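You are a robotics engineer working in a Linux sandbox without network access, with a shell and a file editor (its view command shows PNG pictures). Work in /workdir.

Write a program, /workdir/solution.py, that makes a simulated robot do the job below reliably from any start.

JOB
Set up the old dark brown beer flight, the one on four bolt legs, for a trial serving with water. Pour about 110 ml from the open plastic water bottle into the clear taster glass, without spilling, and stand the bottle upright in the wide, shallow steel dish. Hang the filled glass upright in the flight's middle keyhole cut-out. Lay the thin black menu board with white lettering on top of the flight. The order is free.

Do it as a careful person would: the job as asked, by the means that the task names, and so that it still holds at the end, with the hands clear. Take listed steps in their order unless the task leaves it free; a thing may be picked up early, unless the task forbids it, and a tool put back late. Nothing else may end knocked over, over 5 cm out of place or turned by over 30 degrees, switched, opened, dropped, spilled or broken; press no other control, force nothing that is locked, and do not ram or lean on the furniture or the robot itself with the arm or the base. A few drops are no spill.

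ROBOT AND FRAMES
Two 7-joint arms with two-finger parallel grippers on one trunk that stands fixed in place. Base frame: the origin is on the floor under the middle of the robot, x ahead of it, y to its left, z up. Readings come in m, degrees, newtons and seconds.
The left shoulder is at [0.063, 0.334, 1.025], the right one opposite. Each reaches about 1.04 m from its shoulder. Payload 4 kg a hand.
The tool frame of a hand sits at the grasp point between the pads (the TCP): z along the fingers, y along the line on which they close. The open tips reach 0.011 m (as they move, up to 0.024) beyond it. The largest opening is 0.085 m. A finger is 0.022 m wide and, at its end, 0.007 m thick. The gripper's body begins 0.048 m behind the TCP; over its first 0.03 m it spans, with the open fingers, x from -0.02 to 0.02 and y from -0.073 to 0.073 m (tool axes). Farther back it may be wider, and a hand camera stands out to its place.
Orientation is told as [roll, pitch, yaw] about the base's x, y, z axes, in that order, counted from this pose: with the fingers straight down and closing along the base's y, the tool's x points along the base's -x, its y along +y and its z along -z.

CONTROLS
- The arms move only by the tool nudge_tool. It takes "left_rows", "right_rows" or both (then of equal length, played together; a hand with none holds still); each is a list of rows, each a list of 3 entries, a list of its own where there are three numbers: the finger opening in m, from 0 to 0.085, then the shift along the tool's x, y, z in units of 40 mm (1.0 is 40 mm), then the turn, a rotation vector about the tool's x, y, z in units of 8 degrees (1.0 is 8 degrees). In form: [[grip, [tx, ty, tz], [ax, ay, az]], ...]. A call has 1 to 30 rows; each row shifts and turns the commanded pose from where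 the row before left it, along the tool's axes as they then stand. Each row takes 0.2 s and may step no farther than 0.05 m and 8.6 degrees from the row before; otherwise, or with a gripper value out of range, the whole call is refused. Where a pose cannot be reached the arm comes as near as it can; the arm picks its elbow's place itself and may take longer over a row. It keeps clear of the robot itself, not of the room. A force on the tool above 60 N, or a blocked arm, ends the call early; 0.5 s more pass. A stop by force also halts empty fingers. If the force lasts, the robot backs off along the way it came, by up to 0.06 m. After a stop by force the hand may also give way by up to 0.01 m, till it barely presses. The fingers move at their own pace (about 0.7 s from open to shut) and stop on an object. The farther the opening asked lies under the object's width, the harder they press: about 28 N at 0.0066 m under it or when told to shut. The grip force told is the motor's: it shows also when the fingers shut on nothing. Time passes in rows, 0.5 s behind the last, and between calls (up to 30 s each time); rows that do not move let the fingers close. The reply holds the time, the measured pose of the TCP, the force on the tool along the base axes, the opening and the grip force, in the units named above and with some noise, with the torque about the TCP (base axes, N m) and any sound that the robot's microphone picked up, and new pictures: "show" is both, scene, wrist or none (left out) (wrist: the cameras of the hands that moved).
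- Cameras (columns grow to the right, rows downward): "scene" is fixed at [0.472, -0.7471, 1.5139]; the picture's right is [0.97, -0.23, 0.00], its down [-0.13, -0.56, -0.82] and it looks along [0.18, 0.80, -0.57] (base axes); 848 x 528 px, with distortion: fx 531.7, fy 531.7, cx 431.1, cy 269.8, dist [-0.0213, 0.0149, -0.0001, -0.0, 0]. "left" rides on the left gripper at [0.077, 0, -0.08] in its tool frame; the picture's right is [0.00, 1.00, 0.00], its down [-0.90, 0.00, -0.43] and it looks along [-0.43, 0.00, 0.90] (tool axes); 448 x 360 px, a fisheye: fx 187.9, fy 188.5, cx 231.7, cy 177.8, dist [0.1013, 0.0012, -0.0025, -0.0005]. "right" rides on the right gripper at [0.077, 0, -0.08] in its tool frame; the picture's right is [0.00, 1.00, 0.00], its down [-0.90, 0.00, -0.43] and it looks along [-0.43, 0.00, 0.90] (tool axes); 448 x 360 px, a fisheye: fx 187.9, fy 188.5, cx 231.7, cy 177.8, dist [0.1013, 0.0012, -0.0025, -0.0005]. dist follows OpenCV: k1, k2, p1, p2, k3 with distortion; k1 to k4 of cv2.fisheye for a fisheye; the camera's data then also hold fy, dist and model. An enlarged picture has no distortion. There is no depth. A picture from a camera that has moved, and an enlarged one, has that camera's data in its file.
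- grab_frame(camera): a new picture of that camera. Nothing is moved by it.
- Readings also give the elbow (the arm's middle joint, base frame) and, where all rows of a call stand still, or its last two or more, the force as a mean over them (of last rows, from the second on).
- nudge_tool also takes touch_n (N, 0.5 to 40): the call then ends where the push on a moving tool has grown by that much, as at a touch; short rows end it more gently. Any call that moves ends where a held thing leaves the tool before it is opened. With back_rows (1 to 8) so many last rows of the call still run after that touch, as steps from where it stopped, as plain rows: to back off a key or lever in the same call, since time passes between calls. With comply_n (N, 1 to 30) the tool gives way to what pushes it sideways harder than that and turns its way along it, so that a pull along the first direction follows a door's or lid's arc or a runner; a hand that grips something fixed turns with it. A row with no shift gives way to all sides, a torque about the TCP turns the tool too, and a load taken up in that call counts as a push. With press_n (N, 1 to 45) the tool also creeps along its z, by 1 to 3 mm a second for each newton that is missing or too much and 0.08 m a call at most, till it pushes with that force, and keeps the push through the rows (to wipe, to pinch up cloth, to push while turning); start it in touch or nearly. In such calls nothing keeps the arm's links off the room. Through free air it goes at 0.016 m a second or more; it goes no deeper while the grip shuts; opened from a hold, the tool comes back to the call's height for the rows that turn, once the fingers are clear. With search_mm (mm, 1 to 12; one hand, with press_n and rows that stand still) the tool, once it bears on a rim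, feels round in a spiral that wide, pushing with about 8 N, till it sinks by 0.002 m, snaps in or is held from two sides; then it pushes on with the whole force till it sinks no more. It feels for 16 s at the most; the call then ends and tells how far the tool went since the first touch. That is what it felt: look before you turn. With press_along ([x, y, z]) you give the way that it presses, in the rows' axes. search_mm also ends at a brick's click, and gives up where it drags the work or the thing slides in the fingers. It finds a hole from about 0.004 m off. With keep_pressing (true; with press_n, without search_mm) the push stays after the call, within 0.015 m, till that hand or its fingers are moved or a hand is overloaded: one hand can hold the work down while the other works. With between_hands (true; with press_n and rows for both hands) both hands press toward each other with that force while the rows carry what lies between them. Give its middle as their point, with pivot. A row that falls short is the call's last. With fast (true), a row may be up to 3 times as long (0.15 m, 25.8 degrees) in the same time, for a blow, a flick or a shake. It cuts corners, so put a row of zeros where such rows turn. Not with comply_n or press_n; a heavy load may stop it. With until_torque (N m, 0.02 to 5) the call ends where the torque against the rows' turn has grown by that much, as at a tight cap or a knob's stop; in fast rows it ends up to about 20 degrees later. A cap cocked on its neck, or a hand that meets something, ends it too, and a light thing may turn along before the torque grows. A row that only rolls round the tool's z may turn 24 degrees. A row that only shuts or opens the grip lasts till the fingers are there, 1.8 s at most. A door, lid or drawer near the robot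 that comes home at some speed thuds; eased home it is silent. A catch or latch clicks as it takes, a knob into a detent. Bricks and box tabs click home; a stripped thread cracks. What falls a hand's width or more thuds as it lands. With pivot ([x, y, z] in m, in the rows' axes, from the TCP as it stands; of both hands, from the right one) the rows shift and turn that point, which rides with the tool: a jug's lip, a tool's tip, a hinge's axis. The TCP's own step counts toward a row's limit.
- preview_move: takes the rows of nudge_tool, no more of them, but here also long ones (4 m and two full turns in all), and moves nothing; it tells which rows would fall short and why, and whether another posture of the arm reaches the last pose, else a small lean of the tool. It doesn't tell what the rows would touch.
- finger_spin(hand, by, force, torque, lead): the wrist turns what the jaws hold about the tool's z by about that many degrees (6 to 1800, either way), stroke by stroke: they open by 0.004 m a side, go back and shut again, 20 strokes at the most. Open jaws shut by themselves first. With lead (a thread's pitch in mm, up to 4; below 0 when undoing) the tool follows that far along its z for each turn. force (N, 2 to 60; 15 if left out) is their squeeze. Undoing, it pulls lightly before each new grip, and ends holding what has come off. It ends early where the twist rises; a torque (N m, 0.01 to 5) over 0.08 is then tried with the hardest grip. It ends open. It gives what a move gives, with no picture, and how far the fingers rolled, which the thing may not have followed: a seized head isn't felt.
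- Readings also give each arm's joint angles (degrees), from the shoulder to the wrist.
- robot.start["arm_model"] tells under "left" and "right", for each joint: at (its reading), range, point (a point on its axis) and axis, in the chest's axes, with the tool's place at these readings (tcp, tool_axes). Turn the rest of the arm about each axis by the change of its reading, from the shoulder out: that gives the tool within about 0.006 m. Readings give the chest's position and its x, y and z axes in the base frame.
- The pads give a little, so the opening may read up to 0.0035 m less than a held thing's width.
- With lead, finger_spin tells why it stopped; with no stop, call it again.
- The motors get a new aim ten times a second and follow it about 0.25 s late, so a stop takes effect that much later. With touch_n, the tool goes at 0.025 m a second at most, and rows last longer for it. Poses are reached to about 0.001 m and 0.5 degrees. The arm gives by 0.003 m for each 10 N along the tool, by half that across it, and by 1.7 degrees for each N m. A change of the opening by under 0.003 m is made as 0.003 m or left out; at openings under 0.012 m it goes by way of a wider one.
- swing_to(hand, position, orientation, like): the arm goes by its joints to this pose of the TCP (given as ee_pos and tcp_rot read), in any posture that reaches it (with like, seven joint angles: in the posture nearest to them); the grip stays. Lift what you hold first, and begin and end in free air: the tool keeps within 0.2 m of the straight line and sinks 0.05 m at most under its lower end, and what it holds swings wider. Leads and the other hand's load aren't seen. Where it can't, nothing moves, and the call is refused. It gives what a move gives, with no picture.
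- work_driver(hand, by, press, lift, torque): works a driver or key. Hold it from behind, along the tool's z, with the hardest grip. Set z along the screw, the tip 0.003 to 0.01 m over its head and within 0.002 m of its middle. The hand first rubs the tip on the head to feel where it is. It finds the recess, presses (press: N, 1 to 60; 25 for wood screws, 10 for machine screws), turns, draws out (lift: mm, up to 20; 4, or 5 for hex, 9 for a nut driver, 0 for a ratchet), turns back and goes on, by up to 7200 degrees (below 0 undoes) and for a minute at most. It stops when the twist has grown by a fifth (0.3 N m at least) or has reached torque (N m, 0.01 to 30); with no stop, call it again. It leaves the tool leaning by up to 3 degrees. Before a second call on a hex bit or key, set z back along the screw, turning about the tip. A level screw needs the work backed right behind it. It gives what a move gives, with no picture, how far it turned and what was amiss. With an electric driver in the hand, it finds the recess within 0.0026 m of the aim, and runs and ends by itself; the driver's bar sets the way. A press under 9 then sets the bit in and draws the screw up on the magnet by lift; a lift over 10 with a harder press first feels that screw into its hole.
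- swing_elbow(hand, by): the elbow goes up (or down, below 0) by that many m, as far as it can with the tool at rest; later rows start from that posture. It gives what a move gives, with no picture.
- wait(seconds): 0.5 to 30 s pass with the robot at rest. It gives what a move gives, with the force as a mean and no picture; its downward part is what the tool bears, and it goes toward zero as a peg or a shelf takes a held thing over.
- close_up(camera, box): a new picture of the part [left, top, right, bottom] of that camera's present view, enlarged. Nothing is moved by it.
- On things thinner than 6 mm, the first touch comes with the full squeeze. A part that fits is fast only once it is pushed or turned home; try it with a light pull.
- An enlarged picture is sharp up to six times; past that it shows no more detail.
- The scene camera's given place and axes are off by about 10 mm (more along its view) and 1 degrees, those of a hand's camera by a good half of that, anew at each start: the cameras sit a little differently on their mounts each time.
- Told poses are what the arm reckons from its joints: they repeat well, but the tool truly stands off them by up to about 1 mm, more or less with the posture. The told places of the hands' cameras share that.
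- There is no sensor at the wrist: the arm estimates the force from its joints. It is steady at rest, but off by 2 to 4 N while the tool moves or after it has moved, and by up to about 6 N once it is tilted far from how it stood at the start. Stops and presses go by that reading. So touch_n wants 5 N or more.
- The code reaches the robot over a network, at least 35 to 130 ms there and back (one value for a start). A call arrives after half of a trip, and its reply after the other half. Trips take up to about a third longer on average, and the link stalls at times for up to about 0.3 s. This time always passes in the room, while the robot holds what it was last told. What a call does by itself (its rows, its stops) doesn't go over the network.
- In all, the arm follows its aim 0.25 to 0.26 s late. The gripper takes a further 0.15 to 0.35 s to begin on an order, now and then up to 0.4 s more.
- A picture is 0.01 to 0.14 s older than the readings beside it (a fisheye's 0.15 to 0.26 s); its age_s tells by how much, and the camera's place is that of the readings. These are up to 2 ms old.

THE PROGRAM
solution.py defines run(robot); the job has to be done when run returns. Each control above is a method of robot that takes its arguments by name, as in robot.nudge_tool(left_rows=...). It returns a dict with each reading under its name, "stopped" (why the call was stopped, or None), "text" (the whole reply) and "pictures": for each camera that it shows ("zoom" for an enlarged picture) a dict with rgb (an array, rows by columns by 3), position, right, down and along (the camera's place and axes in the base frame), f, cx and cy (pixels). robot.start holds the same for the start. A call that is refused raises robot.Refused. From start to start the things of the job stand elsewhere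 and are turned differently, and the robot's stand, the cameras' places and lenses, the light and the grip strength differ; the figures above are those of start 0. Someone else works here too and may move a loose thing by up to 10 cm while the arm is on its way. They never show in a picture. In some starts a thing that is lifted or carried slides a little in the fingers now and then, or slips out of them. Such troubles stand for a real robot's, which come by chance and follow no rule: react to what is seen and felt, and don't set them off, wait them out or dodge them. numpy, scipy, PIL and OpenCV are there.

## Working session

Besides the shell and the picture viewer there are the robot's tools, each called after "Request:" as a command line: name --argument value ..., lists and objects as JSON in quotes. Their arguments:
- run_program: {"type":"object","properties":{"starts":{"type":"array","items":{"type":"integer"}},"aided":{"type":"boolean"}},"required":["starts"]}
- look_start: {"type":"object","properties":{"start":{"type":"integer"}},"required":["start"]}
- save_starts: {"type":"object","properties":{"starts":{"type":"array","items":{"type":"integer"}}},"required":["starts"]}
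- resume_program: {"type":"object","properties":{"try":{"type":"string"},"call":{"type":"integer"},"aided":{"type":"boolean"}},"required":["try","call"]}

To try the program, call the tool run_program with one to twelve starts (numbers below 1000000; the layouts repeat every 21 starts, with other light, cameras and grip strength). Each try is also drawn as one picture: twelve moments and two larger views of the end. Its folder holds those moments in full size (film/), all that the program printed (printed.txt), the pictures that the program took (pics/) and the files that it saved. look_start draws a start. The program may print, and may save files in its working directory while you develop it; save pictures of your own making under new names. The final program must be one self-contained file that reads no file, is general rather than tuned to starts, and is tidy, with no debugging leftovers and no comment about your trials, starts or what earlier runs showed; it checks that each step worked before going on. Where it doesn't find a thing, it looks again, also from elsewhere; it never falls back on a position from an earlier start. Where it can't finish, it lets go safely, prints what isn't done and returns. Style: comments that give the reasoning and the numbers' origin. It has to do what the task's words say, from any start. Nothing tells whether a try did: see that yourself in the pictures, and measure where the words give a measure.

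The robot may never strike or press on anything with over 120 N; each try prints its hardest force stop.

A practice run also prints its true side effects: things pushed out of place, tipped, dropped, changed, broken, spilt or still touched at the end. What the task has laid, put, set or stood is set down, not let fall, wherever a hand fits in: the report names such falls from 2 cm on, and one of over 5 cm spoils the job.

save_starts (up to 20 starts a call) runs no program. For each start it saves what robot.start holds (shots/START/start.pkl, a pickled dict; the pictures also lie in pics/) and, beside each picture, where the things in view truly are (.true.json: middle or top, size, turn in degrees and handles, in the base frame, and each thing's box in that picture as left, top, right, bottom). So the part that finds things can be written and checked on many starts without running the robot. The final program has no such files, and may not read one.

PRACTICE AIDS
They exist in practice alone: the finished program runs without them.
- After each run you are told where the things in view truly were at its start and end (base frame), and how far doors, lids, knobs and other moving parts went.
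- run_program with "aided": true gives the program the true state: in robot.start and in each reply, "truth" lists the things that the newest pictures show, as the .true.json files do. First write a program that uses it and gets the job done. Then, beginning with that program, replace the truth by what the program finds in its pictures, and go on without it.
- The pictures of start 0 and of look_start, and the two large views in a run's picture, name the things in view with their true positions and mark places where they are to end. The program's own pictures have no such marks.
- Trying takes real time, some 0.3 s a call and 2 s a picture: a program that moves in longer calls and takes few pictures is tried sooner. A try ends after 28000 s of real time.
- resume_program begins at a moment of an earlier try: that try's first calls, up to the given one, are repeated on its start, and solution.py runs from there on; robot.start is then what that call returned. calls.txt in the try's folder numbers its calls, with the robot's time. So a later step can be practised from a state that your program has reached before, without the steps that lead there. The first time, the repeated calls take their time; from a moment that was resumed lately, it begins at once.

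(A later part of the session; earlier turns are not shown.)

```bash
cd /workdir; sed -n 262,445p src/p4_job.py
```

```text
        view = arm.look(arm.box_around(thing, before, 0.025))
        pose, score = self.best_fit(thing, [view], 0.025)
        if isinstance(thing, Round) and not is_toppled(pose):
            pose, score = settle(thing, pose, view)
        standing = raised(pose, place(before)[2] - place(pose)[2])
        distance, angle = gap(before, standing)
        note('again %s %.2f moved %.1f lift %.1f' % (thing.name, score, distance * 1e3, (place(pose) - place(before))[2] * 1e3))
        if score < LEAST_MATCH[thing] or distance > 0.01 or angle > 6:
            self.lost.add(thing)
            raise Trouble(f"the {thing.name} is no longer where it was")
        self.record(thing, standing)
        return pose

    # ---- taking and putting

    def withdraw(self, arm):
        """Takes a hand up to where it can swing: back along its fingers, then up and, if far out, inward."""
        if place(arm.aim)[2] > self.bench + HOVER - 0.005:
            return
        back, inward = combinations((0, 0.04, 0.08, 0.12) if arm.thing is None else (0,), (0, 0.07, 0.14))
        away = backed(arm.aim, back)
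        up = self.hovering(away)
        up[:, :3, 3] -= circle(inward, 0, azimuth_of(place(arm.aim) - arm.points[0]))
        cost = arm.rate_route([(up, arm.body(), self.blocks(arm))], 10 * (back + inward), away)[0]
        # With something close all round, the way the hand came is the safest.
        best = cost.argmin() if np.isfinite(cost.min()) else np.lexsort((inward, -back))[0]
        arm.go(away[best], up[best])

    def park(self, arm):
        """Puts an empty hand out of the other one's way, with a step aside first if the swing needs it."""
        position, azimuth, pitch = PARKED
        goal = aimed(np.multiply(position, (1, arm.sign, 1)), azimuth, pitch)
        if arm.thing is not None or gap(arm.aim, goal)[0] < 0.01:
            return
        self.withdraw(arm)
        shifts = combinations((0, -0.1, 0.1), arm.sign * np.array([0, 0.1, 0.2]), (0, 0.08)).T
        asides, blocks = frame(shifts) @ arm.aim, self.blocks(arm)
        cost, ((_, postures),) = arm.rate_route([(asides, arm.body(), blocks)], 10 * np.linalg.norm(shifts, axis=1))
        joints, swing = arm.rate_swing(np.broadcast_to(goal, asides.shape), blocks, postures[-1])
        best = self.choose(cost + swing, "park the hand")
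        if best:
            arm.go(asides[best])
        arm.swing(goal, joints[best])

    def take(self, arm, thing, grips, cost, stops, opening, width):
        """Picks a thing up by the best of the grips (tool poses in its frame).

        The hand stops at the given distances to look again, and the fingers have to end
        about the given width apart.
        """
        if self.other(arm).thing is not None:  # that hand will be needed for its camera
            self.put_aside(self.other(arm))
        self.park(self.other(arm))
        self.withdraw(arm)
        tools, hand = self.at[thing] @ grips, hand_spheres(opening)
        near = backed(tools, stops[0])
        hover = self.hovering(near)
        everything, others = self.blocks(arm), self.blocks(arm, without=(thing,))
        joints, swing = arm.rate_swing(hover, everything)
        legs = [(near, hand, everything), (backed(tools, 0.005), hand, others), (raised(tools, 0.1), hand, others)]
        best = self.choose(arm.rate_route(legs, cost + swing, hover, joints)[0], f"take the {thing.name}")
        note('grip az %.0f pitch %.0f joints %s' % (azimuth_of(tools[best][:3, 2]), lean_of(tools[best]) - 90, joints[best].round()))
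        arm.swing(hover[best], joints[best])
        arm.opening = opening
        for back in stops:
            arm.go(backed(self.at[thing] @ grips[best], back))
            self.look_again(thing, arm)
        arm.go(self.at[thing] @ grips[best], pace=(0.015, 4))
        arm.set_opening(width - 0.015)  # from 0.0066 m under the width on, the grip is the hardest
        note('width %.4f force %.1f' % (arm.width, self.readings[arm.side + '_grasp_force']))
        if abs(arm.width - width) > 0.006:
            arm.set_opening(opening)
            self.lost.add(thing)
            raise Trouble(f"the fingers did not close on the {thing.name}")
        arm.thing, arm.grip, arm.slipped = thing, grips[best], False
        arm.go(raised(arm.aim, 0.03), pace=(0.008, 4))
        self.check_grip(arm)

    def check_grip(self, arm, watcher=None):
        """Makes sure that the thing is still held; with both cameras, also measures how it has slid."""
        thing, pose = arm.thing, arm.pose @ inverse(arm.grip)
        if not arm.holding:
            raise Trouble(f"the {thing.name} has slipped out of the fingers")
        if watcher is None or thing is BOARD:  # the board has 5 mm of pad under it, so it holds or it drops
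            return
        views = [hand.look(hand.box_around(thing, pose, 0.012)) for hand in (arm, watcher)]
        seen = (held_bottle if thing is BOTTLE else held_glass)(arm.pose, pose, views)
        note('in hand %s %s width %.4f' % (thing.name, 'NOT SEEN' if seen is None else 'shift %s turn %.1f' % ((place(inverse(inverse(seen) @ arm.pose) @ arm.grip) * 1000).round(1), gap(pose, seen)[1]), arm.width), thing=thing, pose=seen, views=views, tool=arm.pose, grip=arm.grip)
        if seen is not None:
            ends = np.outer((0, thing.height), Z)
            slide = np.linalg.norm(place(inverse(seen) @ arm.pose) - place(arm.grip))
            if np.linalg.norm(apply(seen, ends) - apply(pose, ends), axis=1).max() > 0.002:  # the fit's own error
                arm.grip = inverse(seen) @ arm.pose
            if slide > 0.008:  # the hand's way has to be planned anew
                raise Trouble(f"the {thing.name} has slid by {slide:.3f} m in the fingers")

    def post_watcher(self, arm, cost, tracks, busy, spots, spot_cost, target, points):
        """Picks one of the arm's routes, and sends the free hand to watch a target from the best spot.

        The spot has to be clear of the whole route, and see the target's points while the
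        arm is on the legs that busy names. Gives the route's number.
        """
        watcher = self.other(arm)
        self.withdraw(watcher)
        hover, blocks = self.hovering(spots), self.blocks(watcher)
        joints, swing = watcher.rate_swing(hover, blocks)
        self.choose(swing, f"watch the {target.name}")
        spot_cost, ((_, postures),) = watcher.rate_route([(spots, watcher.body(), blocks)], spot_cost + swing, hover, joints)
        watchers = np.concatenate([carried(spots, watcher.body()), watcher.link_spheres(postures[-1])], 1)
        lines = self.sight_lines(spots, target, points)
        hidden = clearance(lines[:, :, :8], self.room(without=(target,))).min(2) < 0
        totals = np.full((len(cost), len(spots)), np.inf)
        for route in np.argsort(cost)[:min(10, np.isfinite(cost).sum())]:
            swept = [arm.blocks(ways[::-2, route], postures[::-2, route]) for ways, postures in tracks]
            working = [arm.blocks(ways[-1:, route], postures[-1:, route]) for ways, postures in tracks[busy]]
            covered = hidden | (clearance(lines, np.concatenate(working)).min(2) < 0)
            room = clearance(watchers, np.concatenate(swept)) - 0.01
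            totals[route] = cost[route] + spot_cost + crowding(room) + 12 * covered.mean(1)
        route, spot = np.unravel_index(self.choose(totals.ravel(), f"watch the {target.name}"), totals.shape)
        note('route cost %.1f; watch az %.0f pitch %.0f at %s cost %.1f' % (cost[route], azimuth_of(spots[spot][:3, 2]), lean_of(spots[spot]) - 90, place(spots[spot]).round(2), spot_cost[spot]))
        watcher.swing(hover[spot], joints[spot])
        watcher.go(spots[spot])
        self.look_again(target, watcher)
        return route

    def carry(self, arm, spots, cost, over, leave):
        """Brings the held thing to a height over the best of the spots (poses of the thing).

        Gives that spot's number, and the tracks from there down and away again.
        """
        self.park(self.other(arm))
        spot, level, swerve = combinations(range(len(spots)), (0.07, 0.145, 0.25), (0, -0.12, 0.12))
        spot = spot.astype(int)
        goals, heights = spots[spot] @ arm.grip, place(spots[spot])[:, 2] - self.bench
        height = place(arm.aim @ inverse(arm.grip))[2] - self.bench
        start = raised(arm.aim, np.maximum(level - height, 0))
        end = raised(goals, np.maximum(level - heights, over))
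        middle = blend(start, end, [0.5])[0]
        middle[:, :3, 3] += circle(swerve, 0, azimuth_of(place(end) - place(start)) + 90)
        body, blocks = arm.body(), self.blocks(arm)
        # The thing may begin inside the dish or a keyhole, so on the way up only the hand is checked.
        legs = [(start, hand_spheres(arm.width), blocks)] + [(way, body, blocks) for way in (middle, end, raised(goals, over))]
        legs += [(raised(way, 0.008), hand_spheres(LET_GO[arm.thing]), blocks) for way in (goals, backed(goals, leave))]
        cost, tracks = arm.rate_route(legs, cost[spot] + 12 * level + 15 * abs(swerve))
        best = self.choose(cost, f"put the {arm.thing.name} down")
        note('put spot %d level %.2f swerve %.2f az %.0f lean %.0f' % (spot[best], level[best], swerve[best], azimuth_of(goals[best][:3, 2]), lean_of(spots[spot[best]])))
        arm.go(start[best], *([middle[best]] if swerve[best] else []), end[best], raised(goals[best], over))
        return spot[best], [(ways[:, [best]], postures[:, [best]]) for ways, postures in tracks[3:]]

    def lower(self, arm, spot, sink, leave):
        """Lowers the thing till it touches or has gone sink past the spot, opens, and backs away."""
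        goal, height = spot @ arm.grip, 0.016
        arm.go(raised(goal, height), pace=(0.008, 3))
        for _ in range(2):  # the force reading drifts by 4 N, so an early touch has to come twice
            # At 1.5 mm a row the stop, which acts 0.25 s late, lets the push grow by 6 N more at most.
            heights = np.linspace(height, -sink, 2 + int((height + sink) / 0.0015))[1:]
            arm.follow(raised(goal, heights), touch_n=7)
            height = place(arm.aim)[2] - place(goal)[2]
            note('down: aim %.4f real %.4f force %s' % (height, place(arm.pose)[2] - place(goal)[2], self.readings[arm.side + '_contact_force']))
            if height < 0.005:
                break
        self.check_grip(arm)
        self.release(arm)
        arm.go(backed(arm.aim, leave), pace=(0.015, 4))

    def release(self, arm):
        """Opens the hand, and takes what it held to stand right under it till a look tells better."""
        thing, pose = arm.thing, arm.pose @ inverse(arm.grip)
        x, y, z = place(pose)
        rests = frame([(x, y, level) for level in self.levels(thing)]) @ turn(Z, azimuth_of(pose[:3, 0]))
        under = [rest for rest in rests[1:] if place(rest)[2] < z + 0.01 and self.plausible(thing, rest)]
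        self.at[thing] = under[-1] if under else rests[0]
        arm.thing = arm.grip = None
        arm.set_opening(LET_GO[thing])

    def put(self, arm, support, spots, cost, over, sink, leave):
        """Sets the held thing down at the best of the spots (its poses in the support's frame).

        The holding hand's camera is half blind, so the other hand looks at the support and
        the thing before it goes down.
        """
        thing, watcher = arm.thing, self.other(arm)
        best, tracks = self.carry(arm, self.at[support] @ spots, cost, over, leave)
        edge = circle(1, 0, np.arange(0, 360, 45)) * [*support.half, 0] + support.height * Z
```

```bash
cd /workdir; for s in 15 2; do grep HOOK runs/032_start$s/log.txt; done; for s in 13 14 10 5; do echo == $s; grep -v "^call" runs/032_start$s/log.txt | sed -n '/HOOK toppled/,$p' | head -14; done
```

```text
c0 0.0 HOOK key 34.0
c57 145.4 HOOK lean 12 depth 0.007 squeeze 0.015: width 0.0500 force [-3.5, 1.6, 19.6] grip 32 held after 28.6 width 0.0500
c72 185.5 HOOK lean 12 depth 0.010 squeeze 0.015: width 0.0500 force [-4.7, 1.7, 23.6] grip 31 held after 28.6 width 0.0500
c87 223.7 HOOK lean 18 depth 0.007 squeeze 0.015: width 0.0500 force [-4.5, 4.2, 17.3] grip 33 held after 28.1 width 0.0500
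c97 239.6 HOOK lean 18 depth 0.010 squeeze 0.015: width 0.0500 force [-4.1, 1.1, 26.3] grip 0 dropped after 4.9 width 0.0352
c112 279.3 HOOK lean 25 depth 0.009 squeeze 0.015: width 0.0500 force [-8.3, 1.6, 26.1] grip 33 held after 27.7 width 0.0500
c127 318.7 HOOK lean 25 depth 0.012 squeeze 0.015: width 0.0500 force [-10.5, 7.2, 32.0] grip 33 held after 28.2 width 0.0500
c142 358.7 HOOK lean 12 depth 0.008 squeeze 0.005: width 0.0500 force [-6.1, 1.0, 23.5] grip 18 held after 27.7 width 0.0500
c152 373.4 HOOK lean 18 depth 0.008 squeeze 0.005: width 0.0500 force [-4.6, 1.0, 24.5] grip 0 dropped after 3.3 width 0.0432
c167 415.3 HOOK lean 25 depth 0.009 squeeze 0.005: width 0.0500 force [-2.6, 6.1, 24.1] grip 18 held after 28.4 width 0.0500
c182 455.9 HOOK lean 35 depth 0.009 squeeze 0.015: width 0.0500 force [-1.3, 4.1, 27.5] grip 33 held after 28.5 width 0.0500
c197 495.2 HOOK lean 35 depth 0.009 squeeze 0.005: width 0.0500 force [-5.6, 5.6, 24.9] grip 18 held after 28.3 width 0.0500
c0 0.0 HOOK key 33.4
c57 143.5 HOOK lean 12 depth 0.007 squeeze 0.015: width 0.0499 force [-4.8, 2.4, 16.4] grip 37 held after 27.7 width 0.0499
c72 183.5 HOOK lean 12 depth 0.010 squeeze 0.015: width 0.0499 force [-6.1, 2.4, 23.9] grip 37 held after 28.4 width 0.0499
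c87 221.3 HOOK lean 18 depth 0.007 squeeze 0.015: width 0.0499 force [-3.8, 1.3, 16.0] grip 36 held after 27.9 width 0.0499
c102 259.9 HOOK lean 18 depth 0.010 squeeze 0.015: width 0.0499 force [-3.6, 3.4, 21.2] grip 37 held after 27.9 width 0.0499
c117 299.0 HOOK lean 25 depth 0.009 squeeze 0.015: width 0.0499 force [-6.6, 4.2, 21.5] grip 37 held after 28.5 width 0.0499
c124 307.5 HOOK the left arm stopped: it fell short by 0.008 m and 0 degrees
c125 308.6 HOOK the left arm stopped: stopped in row 3 (left hand): the held thing left the tool; the commanded pose is now the measured one
c137 344.2 HOOK lean 18 depth 0.008 squeeze 0.005: width 0.0499 force [-5.4, 1.3, 18.9] grip 18 held after 29.0 width 0.0499
c152 383.0 HOOK lean 25 depth 0.009 squeeze 0.005: width 0.0499 force [-4.5, 4.6, 21.1] grip 17 held after 28.2 width 0.0499
c167 421.6 HOOK lean 35 depth 0.009 squeeze 0.015: width 0.0499 force [-3.6, 6.6, 22.9] grip 37 held after 27.5 width 0.0499
c182 460.4 HOOK lean 35 depth 0.009 squeeze 0.005: width 0.0499 force [-5.3, 4.8, 22.8] grip 18 held after 28.3 width 0.0499
== 13
c42 109.4 HOOK toppled toward 44
c42 109.4 Trouble while trying to hang the glass: hook.
c44 113.9 look for the glass: 66 of 117, cost 1.6
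c45 117.6 swing left 2 off [-3.  0. -2. -0. -1. -1.  1.]
c46 120.8 swing left 4 off [-7.  0. -6. -0. -0. -0. -0.]
c47 124.1 swing left 6 off [-3. -0. -3.  0.  0. -0. -0.]
c50 125.2 look for the glass: 65 of 117, cost 1.6
c51 129.3 swing left 2 off [ 4.  0.  4.  0. -0.  0.  0.]
c52 132.8 swing left 4 off [ 2.  0.  3. -0. -0.  0.  0.]
c53 136.4 swing left 6 off [ 2.  0.  2.  0. -0.  0.  0.]
c56 137.5 look for the glass: 66 of 117, cost 3.8
c57 141.8 swing left 2 off [-10.   0.  -9.  -0.  -0.   0.   0.]
c58 145.5 swing left 4 off [-2. -0. -2.  0. -0. -0.  1.]
c59 149.3 swing left 6 off [-1. -0. -0.  0. -0. -0.  0.]
== 14
c42 106.3 HOOK toppled toward -77
c42 106.3 Trouble while trying to hang the glass: hook.
c44 110.0 look for the glass: 65 of 117, cost 0.5
c45 116.0 swing left 6 off [ 2. -0.  2.  0. -0. -0.  1.]
c48 117.1 look for the glass: 65 of 117, cost 1.6
c49 121.1 swing left 2 off [ 1.  0.  2.  0. -0.  0.  0.]
c50 124.6 swing left 4 off [ 2. -0.  2.  0. -0. -0.  0.]
c51 128.1 swing left 6 off [ 2. -0.  3.  0. -0.  0.  0.]
c54 129.2 look for the glass: 65 of 117, cost 3.9
c55 132.7 swing left 6 off [ 3. -0.  1.  0.  1. -3. -1.]
c58 133.8 [8] detect glass at 0.879: 0.57 / 0.23 pos [0.5973 0.1008 0.8793] err [-1.7  1.5 -1.6] tilt 83
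c58 133.8 take the glass: 0 of 25, cost inf
c58 133.8 Trouble while trying to hang the glass: there is no clear way to take the glass.
c58 133.8 take the glass: 0 of 25, cost inf
== 10
c42 104.8 HOOK toppled toward 52
c42 104.8 Trouble while trying to hang the glass: hook.
c44 109.2 look for the glass: 58 of 117, cost 1.5
c45 112.5 swing left 2 off [-1.  0. -1. -0.  2. -0. -1.]
c46 115.4 swing left 4 off [-2.  0. -3. -0.  1.  0. -0.]
c47 118.2 swing left 6 off [-1.  0. -1. -0.  1.  0. -1.]
c50 119.3 look for the glass: 58 of 117, cost 1.2
c51 123.5 swing left 6 off [ 1. -0.  1.  0. -0. -0. -0.]
c54 124.5 look for the glass: 58 of 117, cost 1.9
c55 128.9 swing left 2 off [-0.  0. -0. -0.  0.  0.  0.]
c56 133.0 swing left 4 off [-1.  0. -2.  0.  1. -0. -1.]
c57 137.0 swing left 6 off [-0.  0. -0.  0.  0. -0. -0.]
c60 138.1 [8] detect glass at 0.880: 0.48 / 0.29 pos [ 0.6801 -0.0074  0.8801] err [-1.7  0.9 -0.8] tilt 84
c60 138.1 take the glass: 0 of 25, cost inf
== 5
c42 108.2 HOOK toppled toward 17
c42 108.2 Trouble while trying to hang the glass: hook.
c44 111.9 look for the glass: 61 of 117, cost 0.6
c45 114.0 swing left 2 off [ 1. -1.  2.  0. -1. -1.  1.]
c46 115.8 swing left 4 off [ 0. -0.  1.  0. -0. -0.  0.]
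c47 117.5 swing left 6 off [-1. -0. -1.  0.  0. -0. -0.]
c50 118.5 look for the glass: 62 of 117, cost 1.5
c51 122.5 swing left 2 off [ 1. -0.  0.  0.  0. -0. -1.]
c52 125.9 swing left 4 off [-1.  0. -1. -0.  0.  0.  0.]
c53 129.3 swing left 6 off [ 1. -0.  1.  0. -0. -0.  0.]
c56 130.3 look for the glass: 61 of 117, cost 2.8
c57 134.9 swing left 2 off [-9.  0. -9. -0.  0. -0. -0.]
c58 138.9 swing left 4 off [-5.  0. -5. -0. -0. -0.  1.]
c59 143.0 swing left 6 off [-5. -0. -3. -0. -1. -1.  1.]
```

```bash
cd /workdir; cat src/p3_motion.py
```

```text
# --------------------------------------------------------------------------
# Room to move. What moves is a set of spheres (x, y, z, radius); what stands
# is a set of upright blocks (x, y, yaw, half x, half y, corner radius, foot, top).
# --------------------------------------------------------------------------

def block(pose, half, foot, top, radius=0.0, middle=(0, 0)):
    x, y, z = apply(pose, np.array([[*middle, 0.0]]))[0]
    return [x, y, np.arctan2(pose[1, 0], pose[0, 0]), *half, radius, z + foot, z + top]


def blocks_around(spheres):
    x, y, z, r = np.reshape(spheres, (-1, 4)).T
    return np.c_[x, y, 0 * x, 0 * x, 0 * x, r, z - r, z + r]


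def carried(pose, spheres):
    points = apply(pose, spheres[:, :3])
    return np.concatenate([points, np.broadcast_to(spheres[:, 3:], points.shape[:-1] + (1,))], -1)


def clearance(spheres, blocks):
    """For sets of spheres (n, m, 4): the least distance (n, len(blocks)) to each block."""
    x, y, z, radius = np.moveaxis(spheres.astype(np.float32), -1, 0)[..., None]
    bx, by, yaw, half_x, half_y, corner, foot, top = np.asarray(blocks, np.float32).T
    dx, dy, cos, sin = x - bx, y - by, np.cos(yaw), np.sin(yaw)
    u, v = np.maximum(abs(dx * cos + dy * sin) - half_x, 0), np.maximum(abs(dy * cos - dx * sin) - half_y, 0)
    level, plumb = np.maximum(np.sqrt(u * u + v * v) - corner, 0), np.maximum(np.maximum(foot - z, z - top), 0)
    return (np.sqrt(level * level + plumb * plumb) - radius).min(-2)


def crowding(room):
    """The cost of passing close: none from 25 mm on, and no way at all under 2 mm."""
    nearest = np.sort(room, -1)[..., :3]
    cost = ((np.maximum(0.025 - nearest, 0) / 0.008) ** 2).sum(-1)
    return np.where(nearest[..., 0] < 0.002, np.inf, cost)


OPEN = 0.085


def fingertip(opening):
    """How far the tips reach past the TCP: 0.011 m when open, 0.024 shut, on a link 0.057 long."""
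    return np.sqrt(0.057 ** 2 - (opening / 2 - 0.005) ** 2) - 0.032


def hand_spheres(opening):
    y, tip = opening / 2, fingertip(opening)
    finger = np.array([(-0.006, y + 0.004, tip - 0.005, 0.005), (0.006, y + 0.004, tip - 0.005, 0.005),
                       (0, y + 0.006, -0.006, 0.012), (0, y + 0.011, -0.032, 0.016),
                       (0, y / 2 + 0.031, -0.063, 0.021), (0.06, 0.02, -0.155, 0.03)])
    body = [(0, 0, -0.068, 0.022), (0, 0, -0.105, 0.043), (-0.038, 0, -0.11, 0.026), (-0.038, 0, -0.135, 0.026),
            (0.083, 0, -0.093, 0.027), (0, 0, -0.15, 0.047), (0, 0, -0.2, 0.047), (0, 0, -0.25, 0.05)]
    return np.r_[finger, finger * [1, -1, 1, 1], body]


def skin(thing):
    """Points on a thing's surface, as spheres without a radius."""
    if thing is BOARD:
        points = thing.rim[::2, 0]
    else:
        heights = np.linspace(0, thing.height, 2 + int(thing.height / 0.03))[:, None]
        points = circle(thing.radius(heights), heights, np.arange(0, 360, 45)).reshape(-1, 3)
    return np.c_[points, np.zeros(len(points))]


# --------------------------------------------------------------------------
# An arm with its hand and camera
# --------------------------------------------------------------------------

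class Arm:
    WIDE = (90, 10, 374, 250)  # the part of the fisheye picture above the fingers, about 100 degrees

    def __init__(self, robot, side, readings, mount):
        self.robot, self.side, self.readings, self.mount = robot, side, readings, mount
        self.sign = 1 if side == "left" else -1
        model = readings["arm_model"][side]
        chest = frame(readings["chest position"], np.transpose(readings["chest axes"]))
        self.zero = np.array(model["at"], float)
        self.limits = np.array(model["range"], float).T
        self.limits[0, 3] = 12  # an elbow straighter than this gains under 4 mm, less than the model's error
        self.points = apply(chest, np.array(model["point"], float))
        self.axes = np.array(model["axis"], float) @ chest[:3, :3].T
        self.axes /= np.linalg.norm(self.axes, axis=1, keepdims=True)
        self.tool = chest @ frame(model["tcp"], np.transpose(model["tool_axes"]))
        self.aim = self.pose  # rows count from the commanded pose, not the measured one
        self.lens = readings["pictures"][side]
        self.camera = inverse(self.pose) @ View(self.lens, mount).told
        self.opening = OPEN
        self.thing = self.grip = None  # what it holds, and the tool's pose in that thing's frame
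        self.slipped = False
        self.settled = True
        self.failed_swings = []

    # ---- readings

    @property
    def pose(self):
        axes = Rotation.from_euler("xyz", self.readings[self.side + "_tcp_rot"], degrees=True).as_matrix()
        return frame(self.readings[self.side + "_ee_pos"], axes @ FINGERS_DOWN)

    @property
    def joints(self):
        return np.array(self.readings[self.side + "_joint angles"], float)

    @property
    def width(self):
        return self.readings[self.side + "_grip_width"]

    @property
    def holding(self):
        """The fingers are told to shut well under the thing's width, so they tell when it is gone."""
        return self.thing is not None and not self.slipped and self.width > self.opening + 0.004

    def call(self, control, **arguments):
        try:
            reply = getattr(self.robot, control)(**arguments)
        except self.robot.Refused as refusal:
            raise Trouble(f"{control} was refused: {refusal}")
        self.readings.update(reply)
        self.slipped |= "left the tool" in str(reply.get("stopped"))
        return reply

    # ---- the arm's model, for many postures at once

    def forward(self, joints):
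        """Tool poses, and the joints' points and axes."""
        pose, points, axes = np.eye(4), [], []
        for angle, point, axis in zip(np.radians(joints - self.zero).T, self.points, self.axes):
            cross = np.cross(np.eye(3), axis)
            spin = np.eye(3) + np.sin(angle)[:, None, None] * cross + (1 - np.cos(angle))[:, None, None] * (cross @ cross)
            pose = pose @ frame(point - spin @ point, spin)
            points.append(pose[:, :3, :3] @ point + place(pose))
            axes.append(pose[:, :3, :3] @ axis)
        return pose @ self.tool, np.stack(points, 1), np.stack(axes, 1)

    def solve(self, joints, goals, rounds=3, elbow_up=False):
        """The least joint motion to the goals, which is how the arm follows rows; and the miss (m)."""
        for left in range(rounds, -1, -1):
            pose, points, axes = self.forward(joints)
            twist = rotation_vector(goals[:, :3, :3] @ np.swapaxes(pose[:, :3, :3], 1, 2))
            miss = np.c_[place(goals) - place(pose), 0.3 * twist]  # 0.3 m: the hand's length
            if left == 0:
                return joints, np.linalg.norm(miss, axis=1)
            rates = np.concatenate([np.cross(axes, place(pose)[:, None] - points), 0.3 * axes], 2)
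            wish = np.zeros_like(joints)
            if elbow_up and left > 4:
                wish[:, 2] = -0.5 * np.radians(joints[:, 2])
                miss -= np.einsum("nji,nj->ni", rates, wish)
            effort = np.linalg.solve(np.swapaxes(rates, 1, 2) @ rates + 1e-4 * np.eye(6), miss[..., None])
            step = np.degrees(wish + (rates @ effort)[..., 0])
            step *= 20 / np.maximum(abs(step).max(1, keepdims=True), 20)
            joints = np.clip(joints + step, *self.limits)

    def link_spheres(self, joints):
        points = self.forward(joints)[1]
        shoulder, elbow, wrist = points[:, 1:2], points[:, 3:4], points[:, 5:6]
        shares = np.linspace(0, 1, 5)[:, None]
        centres = np.concatenate([shoulder + shares[:4] * (elbow - shoulder), elbow + shares * (wrist - elbow)], 1)
        return np.concatenate([centres, np.full(centres.shape[:2] + (1,), 0.058)], 2)

    def body(self):
        """The hand and what it holds, as spheres in the tool's frame."""
        if self.thing is None:
            return hand_spheres(max(self.width, self.opening))
        return np.r_[hand_spheres(self.width), carried(inverse(self.grip), skin(self.thing))]

    def blocks(self, poses=None, joints=None):
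        """The room this arm takes up, now or at the given poses."""
        poses, joints = (self.pose[None], self.joints[None]) if poses is None else (poses, joints)
        spheres = hand_spheres(self.width)
        if self.thing in (BOTTLE, GLASS):
            heights = np.arange(0.02, self.thing.height, 0.04)
            core = np.c_[0 * heights, 0 * heights, heights, self.thing.radius(heights)]
            spheres = np.r_[spheres, carried(inverse(self.grip), core)]
        return blocks_around(np.concatenate([carried(poses, spheres), self.link_spheres(joints)], 1))

    # ---- choosing between routes

    def strain(self, joints):
        """The cost of postures near a joint's limit, or with the wrist straight, where it may whip round."""
        spare = np.minimum(joints - self.limits[0], self.limits[1] - joints).min(1)
        return (np.maximum(14 - spare, 0) / 4) ** 2 + (np.maximum(16 - abs(joints[:, 5]), 0) / 5) ** 2

    def rate_swing(self, goals, blocks, start=None):
        """For each goal the best posture with the elbow up, and the cost of swinging there."""
        start = np.broadcast_to(self.joints if start is None else start, (len(goals), 7))
        wrists = (0, 50), (0, -40), (-70, 50), (70, 50)
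        seeds = [start] + [np.tile([0.0, 10, 0, 90, roll, bend, -40 - roll], (len(goals), 1)) for roll, bend in wrists]
        ends, costs = [], []
        for seed in seeds:
            end, miss = self.solve(seed, goals, rounds=24, elbow_up=True)
            cost = np.where(miss < 0.002, self.strain(end), np.inf)
            cost += ((end - start) ** 2).sum(1) / 200 ** 2 + (end[:, 4] / 130) ** 2
            cost += (np.minimum(end[:, 1], 0) / 25) ** 2 + (end[:, 2] / 25) ** 2  # elbow behind or aside
            room = np.inf
            for joints in np.linspace(start, end, 13)[1:]:
                spheres = np.concatenate([carried(self.forward(joints)[0], self.body()), self.link_spheres(joints)], 1)
                room = np.minimum(room, clearance(spheres, blocks))
            ends.append(end)
            costs.append(cost + crowding(room))
        shunned = sum(8.0 * (gap(goals, goal)[0] < 0.05) for goal in self.failed_swings)
        return np.array(ends)[np.argmin(costs, 0), np.arange(len(goals))], np.min(costs, 0) + shunned

    def rate_route(self, legs, cost, poses=None, joints=None):
        """Adds to each candidate's cost that of its legs: (goals, moving spheres, blocks).

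        Also gives, for each leg, the tool's poses and the joint angles along it.
        """
        cost = np.array(cost, float)
        poses = np.broadcast_to(self.aim if poses is None else poses, (len(cost), 4, 4))
        joints = np.array(np.broadcast_to(self.joints if joints is None else joints, (len(cost), 7)))
        strain, tight, tracks = np.zeros(len(cost)), np.zeros(len(cost)), []
        for goals, spheres, blocks in legs:
            goals, live = np.broadcast_to(goals, poses.shape), np.isfinite(cost + strain + tight)
            if not live.any():
                break
            distance, angle = gap(poses[live], goals[live])
            steps = 1 + int(max(distance.max() / 0.025, angle.max() / 9))
            ways, postures, room = blend(poses, goals, np.arange(1, steps + 1) / steps), [], np.inf
            for way in ways[:, live]:
                joints[live], miss = self.solve(joints[live], way)
                strain[live] = np.maximum(strain[live], np.where(miss < 0.003, self.strain(joints[live]), np.inf))
                moving = np.concatenate([carried(way, spheres), self.link_spheres(joints[live])], 1)
                room = np.minimum(room, clearance(moving, blocks))
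                postures.append(joints.copy())
            tight[live] = np.maximum(tight[live], crowding(room))
            tracks.append((ways, np.array(postures)))
            poses = goals
        return cost + strain + tight, tracks

    # ---- moving

    def rows(self, poses):
        rows = []
        for pose in poses:
            step = inverse(self.aim) @ pose
            spin = np.degrees(rotation_vector(step[:3, :3]))
            rows.append([self.opening, (place(step) / 0.04).tolist(), (spin / 8).tolist()])
            self.aim = pose
        return rows

    def follow(self, poses, **options):
        """Runs through the poses, 0.2 s to each. Gives the reason if the robot stopped early."""
        self.settled = False
        for start in range(0, len(poses), 30):
            rows = self.rows(poses[start:start + 30])
            stopped = self.call("nudge_tool", **{self.side + "_rows": rows}, **options)["stopped"]
            distance, angle = gap(self.pose, self.aim)
            if stopped or distance > 0.008 or angle > 4:
                self.aim = self.pose
                return stopped or f"it fell short by {distance:.3f} m and {angle:.0f} degrees"
        return None

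    def trace(self, poses):
        stopped = self.follow(poses)
        if stopped:
            raise Trouble(f"the {self.side} arm stopped: {stopped}")

    def go(self, *goals, pace=None):
        """Goes straight from goal to goal, easing in and out; pace is m and degrees a row at most."""
        stride, spin = pace or ((0.04, 8) if self.thing is None else (0.02, 5))
        poses = [self.aim]
        for goal in goals:
            distance, angle = gap(poses[-1], goal)
            count = 1 + int(1.5 * max(distance / stride, angle / spin))
            shares = np.arange(1, count + 1) / count
            poses += list(blend(poses[-1], goal, shares ** 2 * (3 - 2 * shares)))
        self.trace(poses[1:])

    def swing(self, goal, joints):
        """Turns all joints evenly into a posture.

        Past 0.2 m from the straight line or 0.05 m under it, swing_to would refuse or go
        another way than the one that was checked, so a wide arc is made in thirds.
        """
        postures = np.linspace(self.joints, joints, 7)
        tools = np.r_[self.forward(postures[:-1])[0], goal[None]]
        off = place(tools) - np.linspace(place(tools[0]), place(goal), 7)
        wide = np.linalg.norm(off, axis=1).max() > 0.17 or off[:, 2].min() < -0.04
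        self.failed_swings.append(goal)  # until it has worked
        for stop in (2, 4, 6) if wide else (6,):
            angles = Rotation.from_matrix(tools[stop, :3, :3] @ FINGERS_DOWN).as_euler("xyz", degrees=True)
            reply = self.call("swing_to", hand=self.side, position=place(tools[stop]).tolist(),
                              orientation=angles.tolist(), like=postures[stop].tolist())
            note('swing %s %d off %s' % (self.side, stop, (self.joints - postures[stop]).round()))
            self.aim, self.settled = tools[stop], False
            if reply["stopped"]:
                self.aim = self.pose
                raise Trouble(f"the {self.side} arm stopped in a swing: {reply['stopped']}")
        self.failed_swings.pop()

    def set_opening(self, opening):
        """The second and third row cover the gripper's late start, up to 0.75 s."""
        self.opening = opening
        self.call("nudge_tool", **{self.side + "_rows": self.rows([self.aim] * 3)})

    # ---- looking

    def look(self, box=WIDE):
        if not self.settled:  # a picture is up to 0.26 s older than the camera's told place
            self.call("wait", seconds=0.5)
            self.settled = True
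        reply = self.call("close_up", camera=self.side, box=[int(edge) for edge in box])
        return View(reply["pictures"]["zoom"], self.mount)

    def box_around(self, thing, pose, margin):
        """The part of the fisheye picture that holds the thing, with a margin (m) all round."""
        sides = [(-half - margin, half + margin) for half in thing.half]
        points = apply(pose, combinations(*sides, (-margin / 2, thing.height + margin / 2)).T)
        x, y, z = apply(inverse(self.pose @ self.camera), points).T
        radius = np.hypot(x, y) + 1e-9
        angle = np.minimum(np.arctan2(radius, z), 1.0)  # farther out an enlargement is too stretched
        scale = self.lens["f"] * angle * (1 + self.lens["dist"][0] * angle ** 2) / radius
        pixels = np.c_[self.lens["cx"] + scale * x, self.lens["cy"] + scale * y]
        size = np.array(np.shape(self.lens["rgb"])[1::-1])
        low = np.clip(pixels.min(0) - 4, 0, size - 60)
        return (*low, *np.clip(pixels.max(0) + 4, low + 60, size))
```

```bash
cd /workdir; for s in 13 14 10 5; do echo == $s; grep -E "detect glass|again glass" runs/032_start$s/log.txt | tail -8; done; cat dev/l4.py
```

```text
== 13
c62 150.4 [8] detect glass at 0.880: 0.57 / 0.25 pos [ 0.5469 -0.0675  0.8797] err [ 0.3  0.1 -1.2] tilt 84
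c94 195.7 [13] detect glass at 0.859: 0.39 / 0.37 pos [ 0.3686 -0.4566  0.8586] err [-229.4 -397.6   24.1] tilt 84
c108 240.8 [14] detect glass at 0.879: 0.44 / 0.37 pos [ 0.3302 -0.5913  0.8795] err [-274.4 -480.6   -1.4] tilt 84
c140 285.1 [19] detect glass at 0.858: 0.38 / 0.34 pos [ 0.3686 -0.478   0.8579] err [-229.4 -419.    23.4] tilt 84
c156 339.4 [20] detect glass at 0.879: 0.39 / 0.29 pos [ 0.2926 -0.3638  0.8788] err [-357.  -297.2   -2.1] tilt 84
c162 352.5 [21] detect glass at 0.879: 0.41 / 0.31 pos [ 0.2926 -0.3638  0.8788] err [-357.  -297.2   -2.1] tilt 84
c194 399.8 [26] detect glass at 0.857: 0.40 / 0.36 pos [ 0.3684 -0.4516  0.8574] err [-229.6 -392.6   22.9] tilt 84
c228 474.8 [31] detect glass at 0.879: 0.44 / 0.39 pos [ 0.5461 -0.0652  0.8787] err [-0.2  1.  -2.2] tilt 84
== 14
c33 88.6 again glass 1.13 moved 0.7 lift 2.0
c36 91.2 [7] detect glass at 0.858: 1.00 / 0.00 pos [0.5033 0.04   0.8584] err [-0.7 -1.  -2.1] tilt 0
c36 91.2 again glass 1.09 moved 0.8 lift 1.0
c58 133.8 [8] detect glass at 0.879: 0.57 / 0.23 pos [0.5973 0.1008 0.8793] err [-1.7  1.5 -1.6] tilt 83
c90 178.7 [13] detect glass at 0.877: 0.52 / 0.36 pos [0.5992 0.1012 0.8773] err [ 0.   1.4 -3.6] tilt 83
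c124 251.5 [18] detect glass at 0.878: 0.54 / 0.36 pos [0.5995 0.1006 0.8777] err [ 0.4  1.  -3.2] tilt 83
c158 325.6 [23] detect glass at 0.877: 0.52 / 0.34 pos [0.5994 0.1015 0.8774] err [ 0.   1.4 -3.4] tilt 83
c192 398.2 [28] detect glass at 0.878: 0.55 / 0.50 pos [0.5984 0.1009 0.8777] err [-0.6  1.4 -3.2] tilt 83
== 10
c33 87.7 again glass 0.97 moved 1.1 lift 0.0
c36 90.0 [7] detect glass at 0.859: 0.78 / 0.00 pos [0.6374 0.0166 0.8592] err [ 1.4  0.6 -1.3] tilt 0
c36 90.0 again glass 0.83 moved 1.0 lift -1.0
c60 138.1 [8] detect glass at 0.880: 0.48 / 0.29 pos [ 0.6801 -0.0074  0.8801] err [-1.7  0.9 -0.8] tilt 84
c92 181.6 [13] detect glass at 0.880: 0.44 / 0.28 pos [ 0.6812 -0.006   0.8801] err [ 0.7  0.6 -0.8] tilt 84
c126 253.7 [18] detect glass at 0.880: 0.44 / 0.26 pos [ 0.6788 -0.0043  0.8803] err [ 0.4 -0.6 -0.6] tilt 84
c160 326.9 [23] detect glass at 0.880: 0.44 / 0.29 pos [ 0.6809 -0.0064  0.8797] err [ 0.3  0.4 -1.2] tilt 84
c194 399.7 [28] detect glass at 0.880: 0.45 / 0.28 pos [ 0.6798 -0.0042  0.8803] err [ 1.6 -0.9 -0.6] tilt 84
== 5
c33 89.3 again glass 0.98 moved 0.8 lift 1.0
c36 92.5 [7] detect glass at 0.860: 0.84 / 0.19 pos [ 0.5049 -0.0488  0.8602] err [-0.1  0.2 -0.3] tilt 0
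c36 92.5 again glass 0.90 moved 0.2 lift 1.0
c62 144.0 [8] detect glass at 0.881: 0.56 / 0.24 pos [ 0.5188 -0.1469  0.8811] err [-1.4  0.6  0.2] tilt 83
c94 188.1 [13] detect glass at 0.879: 0.49 / 0.49 pos [0.877  0.3763 0.8792] err [343.6 580.4  -1.7] tilt 83
c128 261.6 [18] detect glass at 0.879: 0.49 / 0.46 pos [0.8751 0.3729 0.8789] err [340.6 578.   -2. ] tilt 83
c162 335.6 [23] detect glass at 0.879: 0.51 / 0.44 pos [0.8752 0.3711 0.8792] err [340.4 576.4  -1.7] tilt 83
c196 408.8 [28] detect glass at 0.880: 0.51 / 0.49 pos [0.8725 0.3685 0.8804] err [338.  573.6  -0.5] tilt 83
from plan_test import *
import plan_test
rng=np.random.default_rng(int(sys.argv[1]))
for i in range(int(sys.argv[2])):
    n=int(rng.integers(21)); info={}
    def shift(job):
        job.pour=job.stand_bottle=lambda:None
        bl=np.array(job.thing_blocks(without=(GLASS,))+job.furniture)
        job.at[BOARD]=job.at[BOARD]
        while True:
            az=rng.uniform(-180,180); c=place(job.at[GLASS])+circle(rng.uniform(.03,.1),0,rng.uniform(0,360))
            p=frame(c)@turn(Z,az)@frame(-.052*X)@TOPPLED_GLASS.rest
            if clearance(carried(p,skin(GLASS))[None],bl).min()>.003 and c[0]>place(job.at[FLIGHT])[0]-.38: break
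        info.update(az=az,c=c,room=clearance(carried(p,skin(GLASS))[None],bl).min()); job.at[GLASS]=p
    res,out,t,job=dry(n,shift)
    i=[k for k,o in enumerate(out) if o.startswith('take the glass')]
    print(n,'az %.0f'%info['az'],info['c'][:2].round(2),'room %.3f'%info['room'],res,' | '.join(o for o in out[i[0]:] if o.startswith(('take','put'))) if i else '',flush=True)
```

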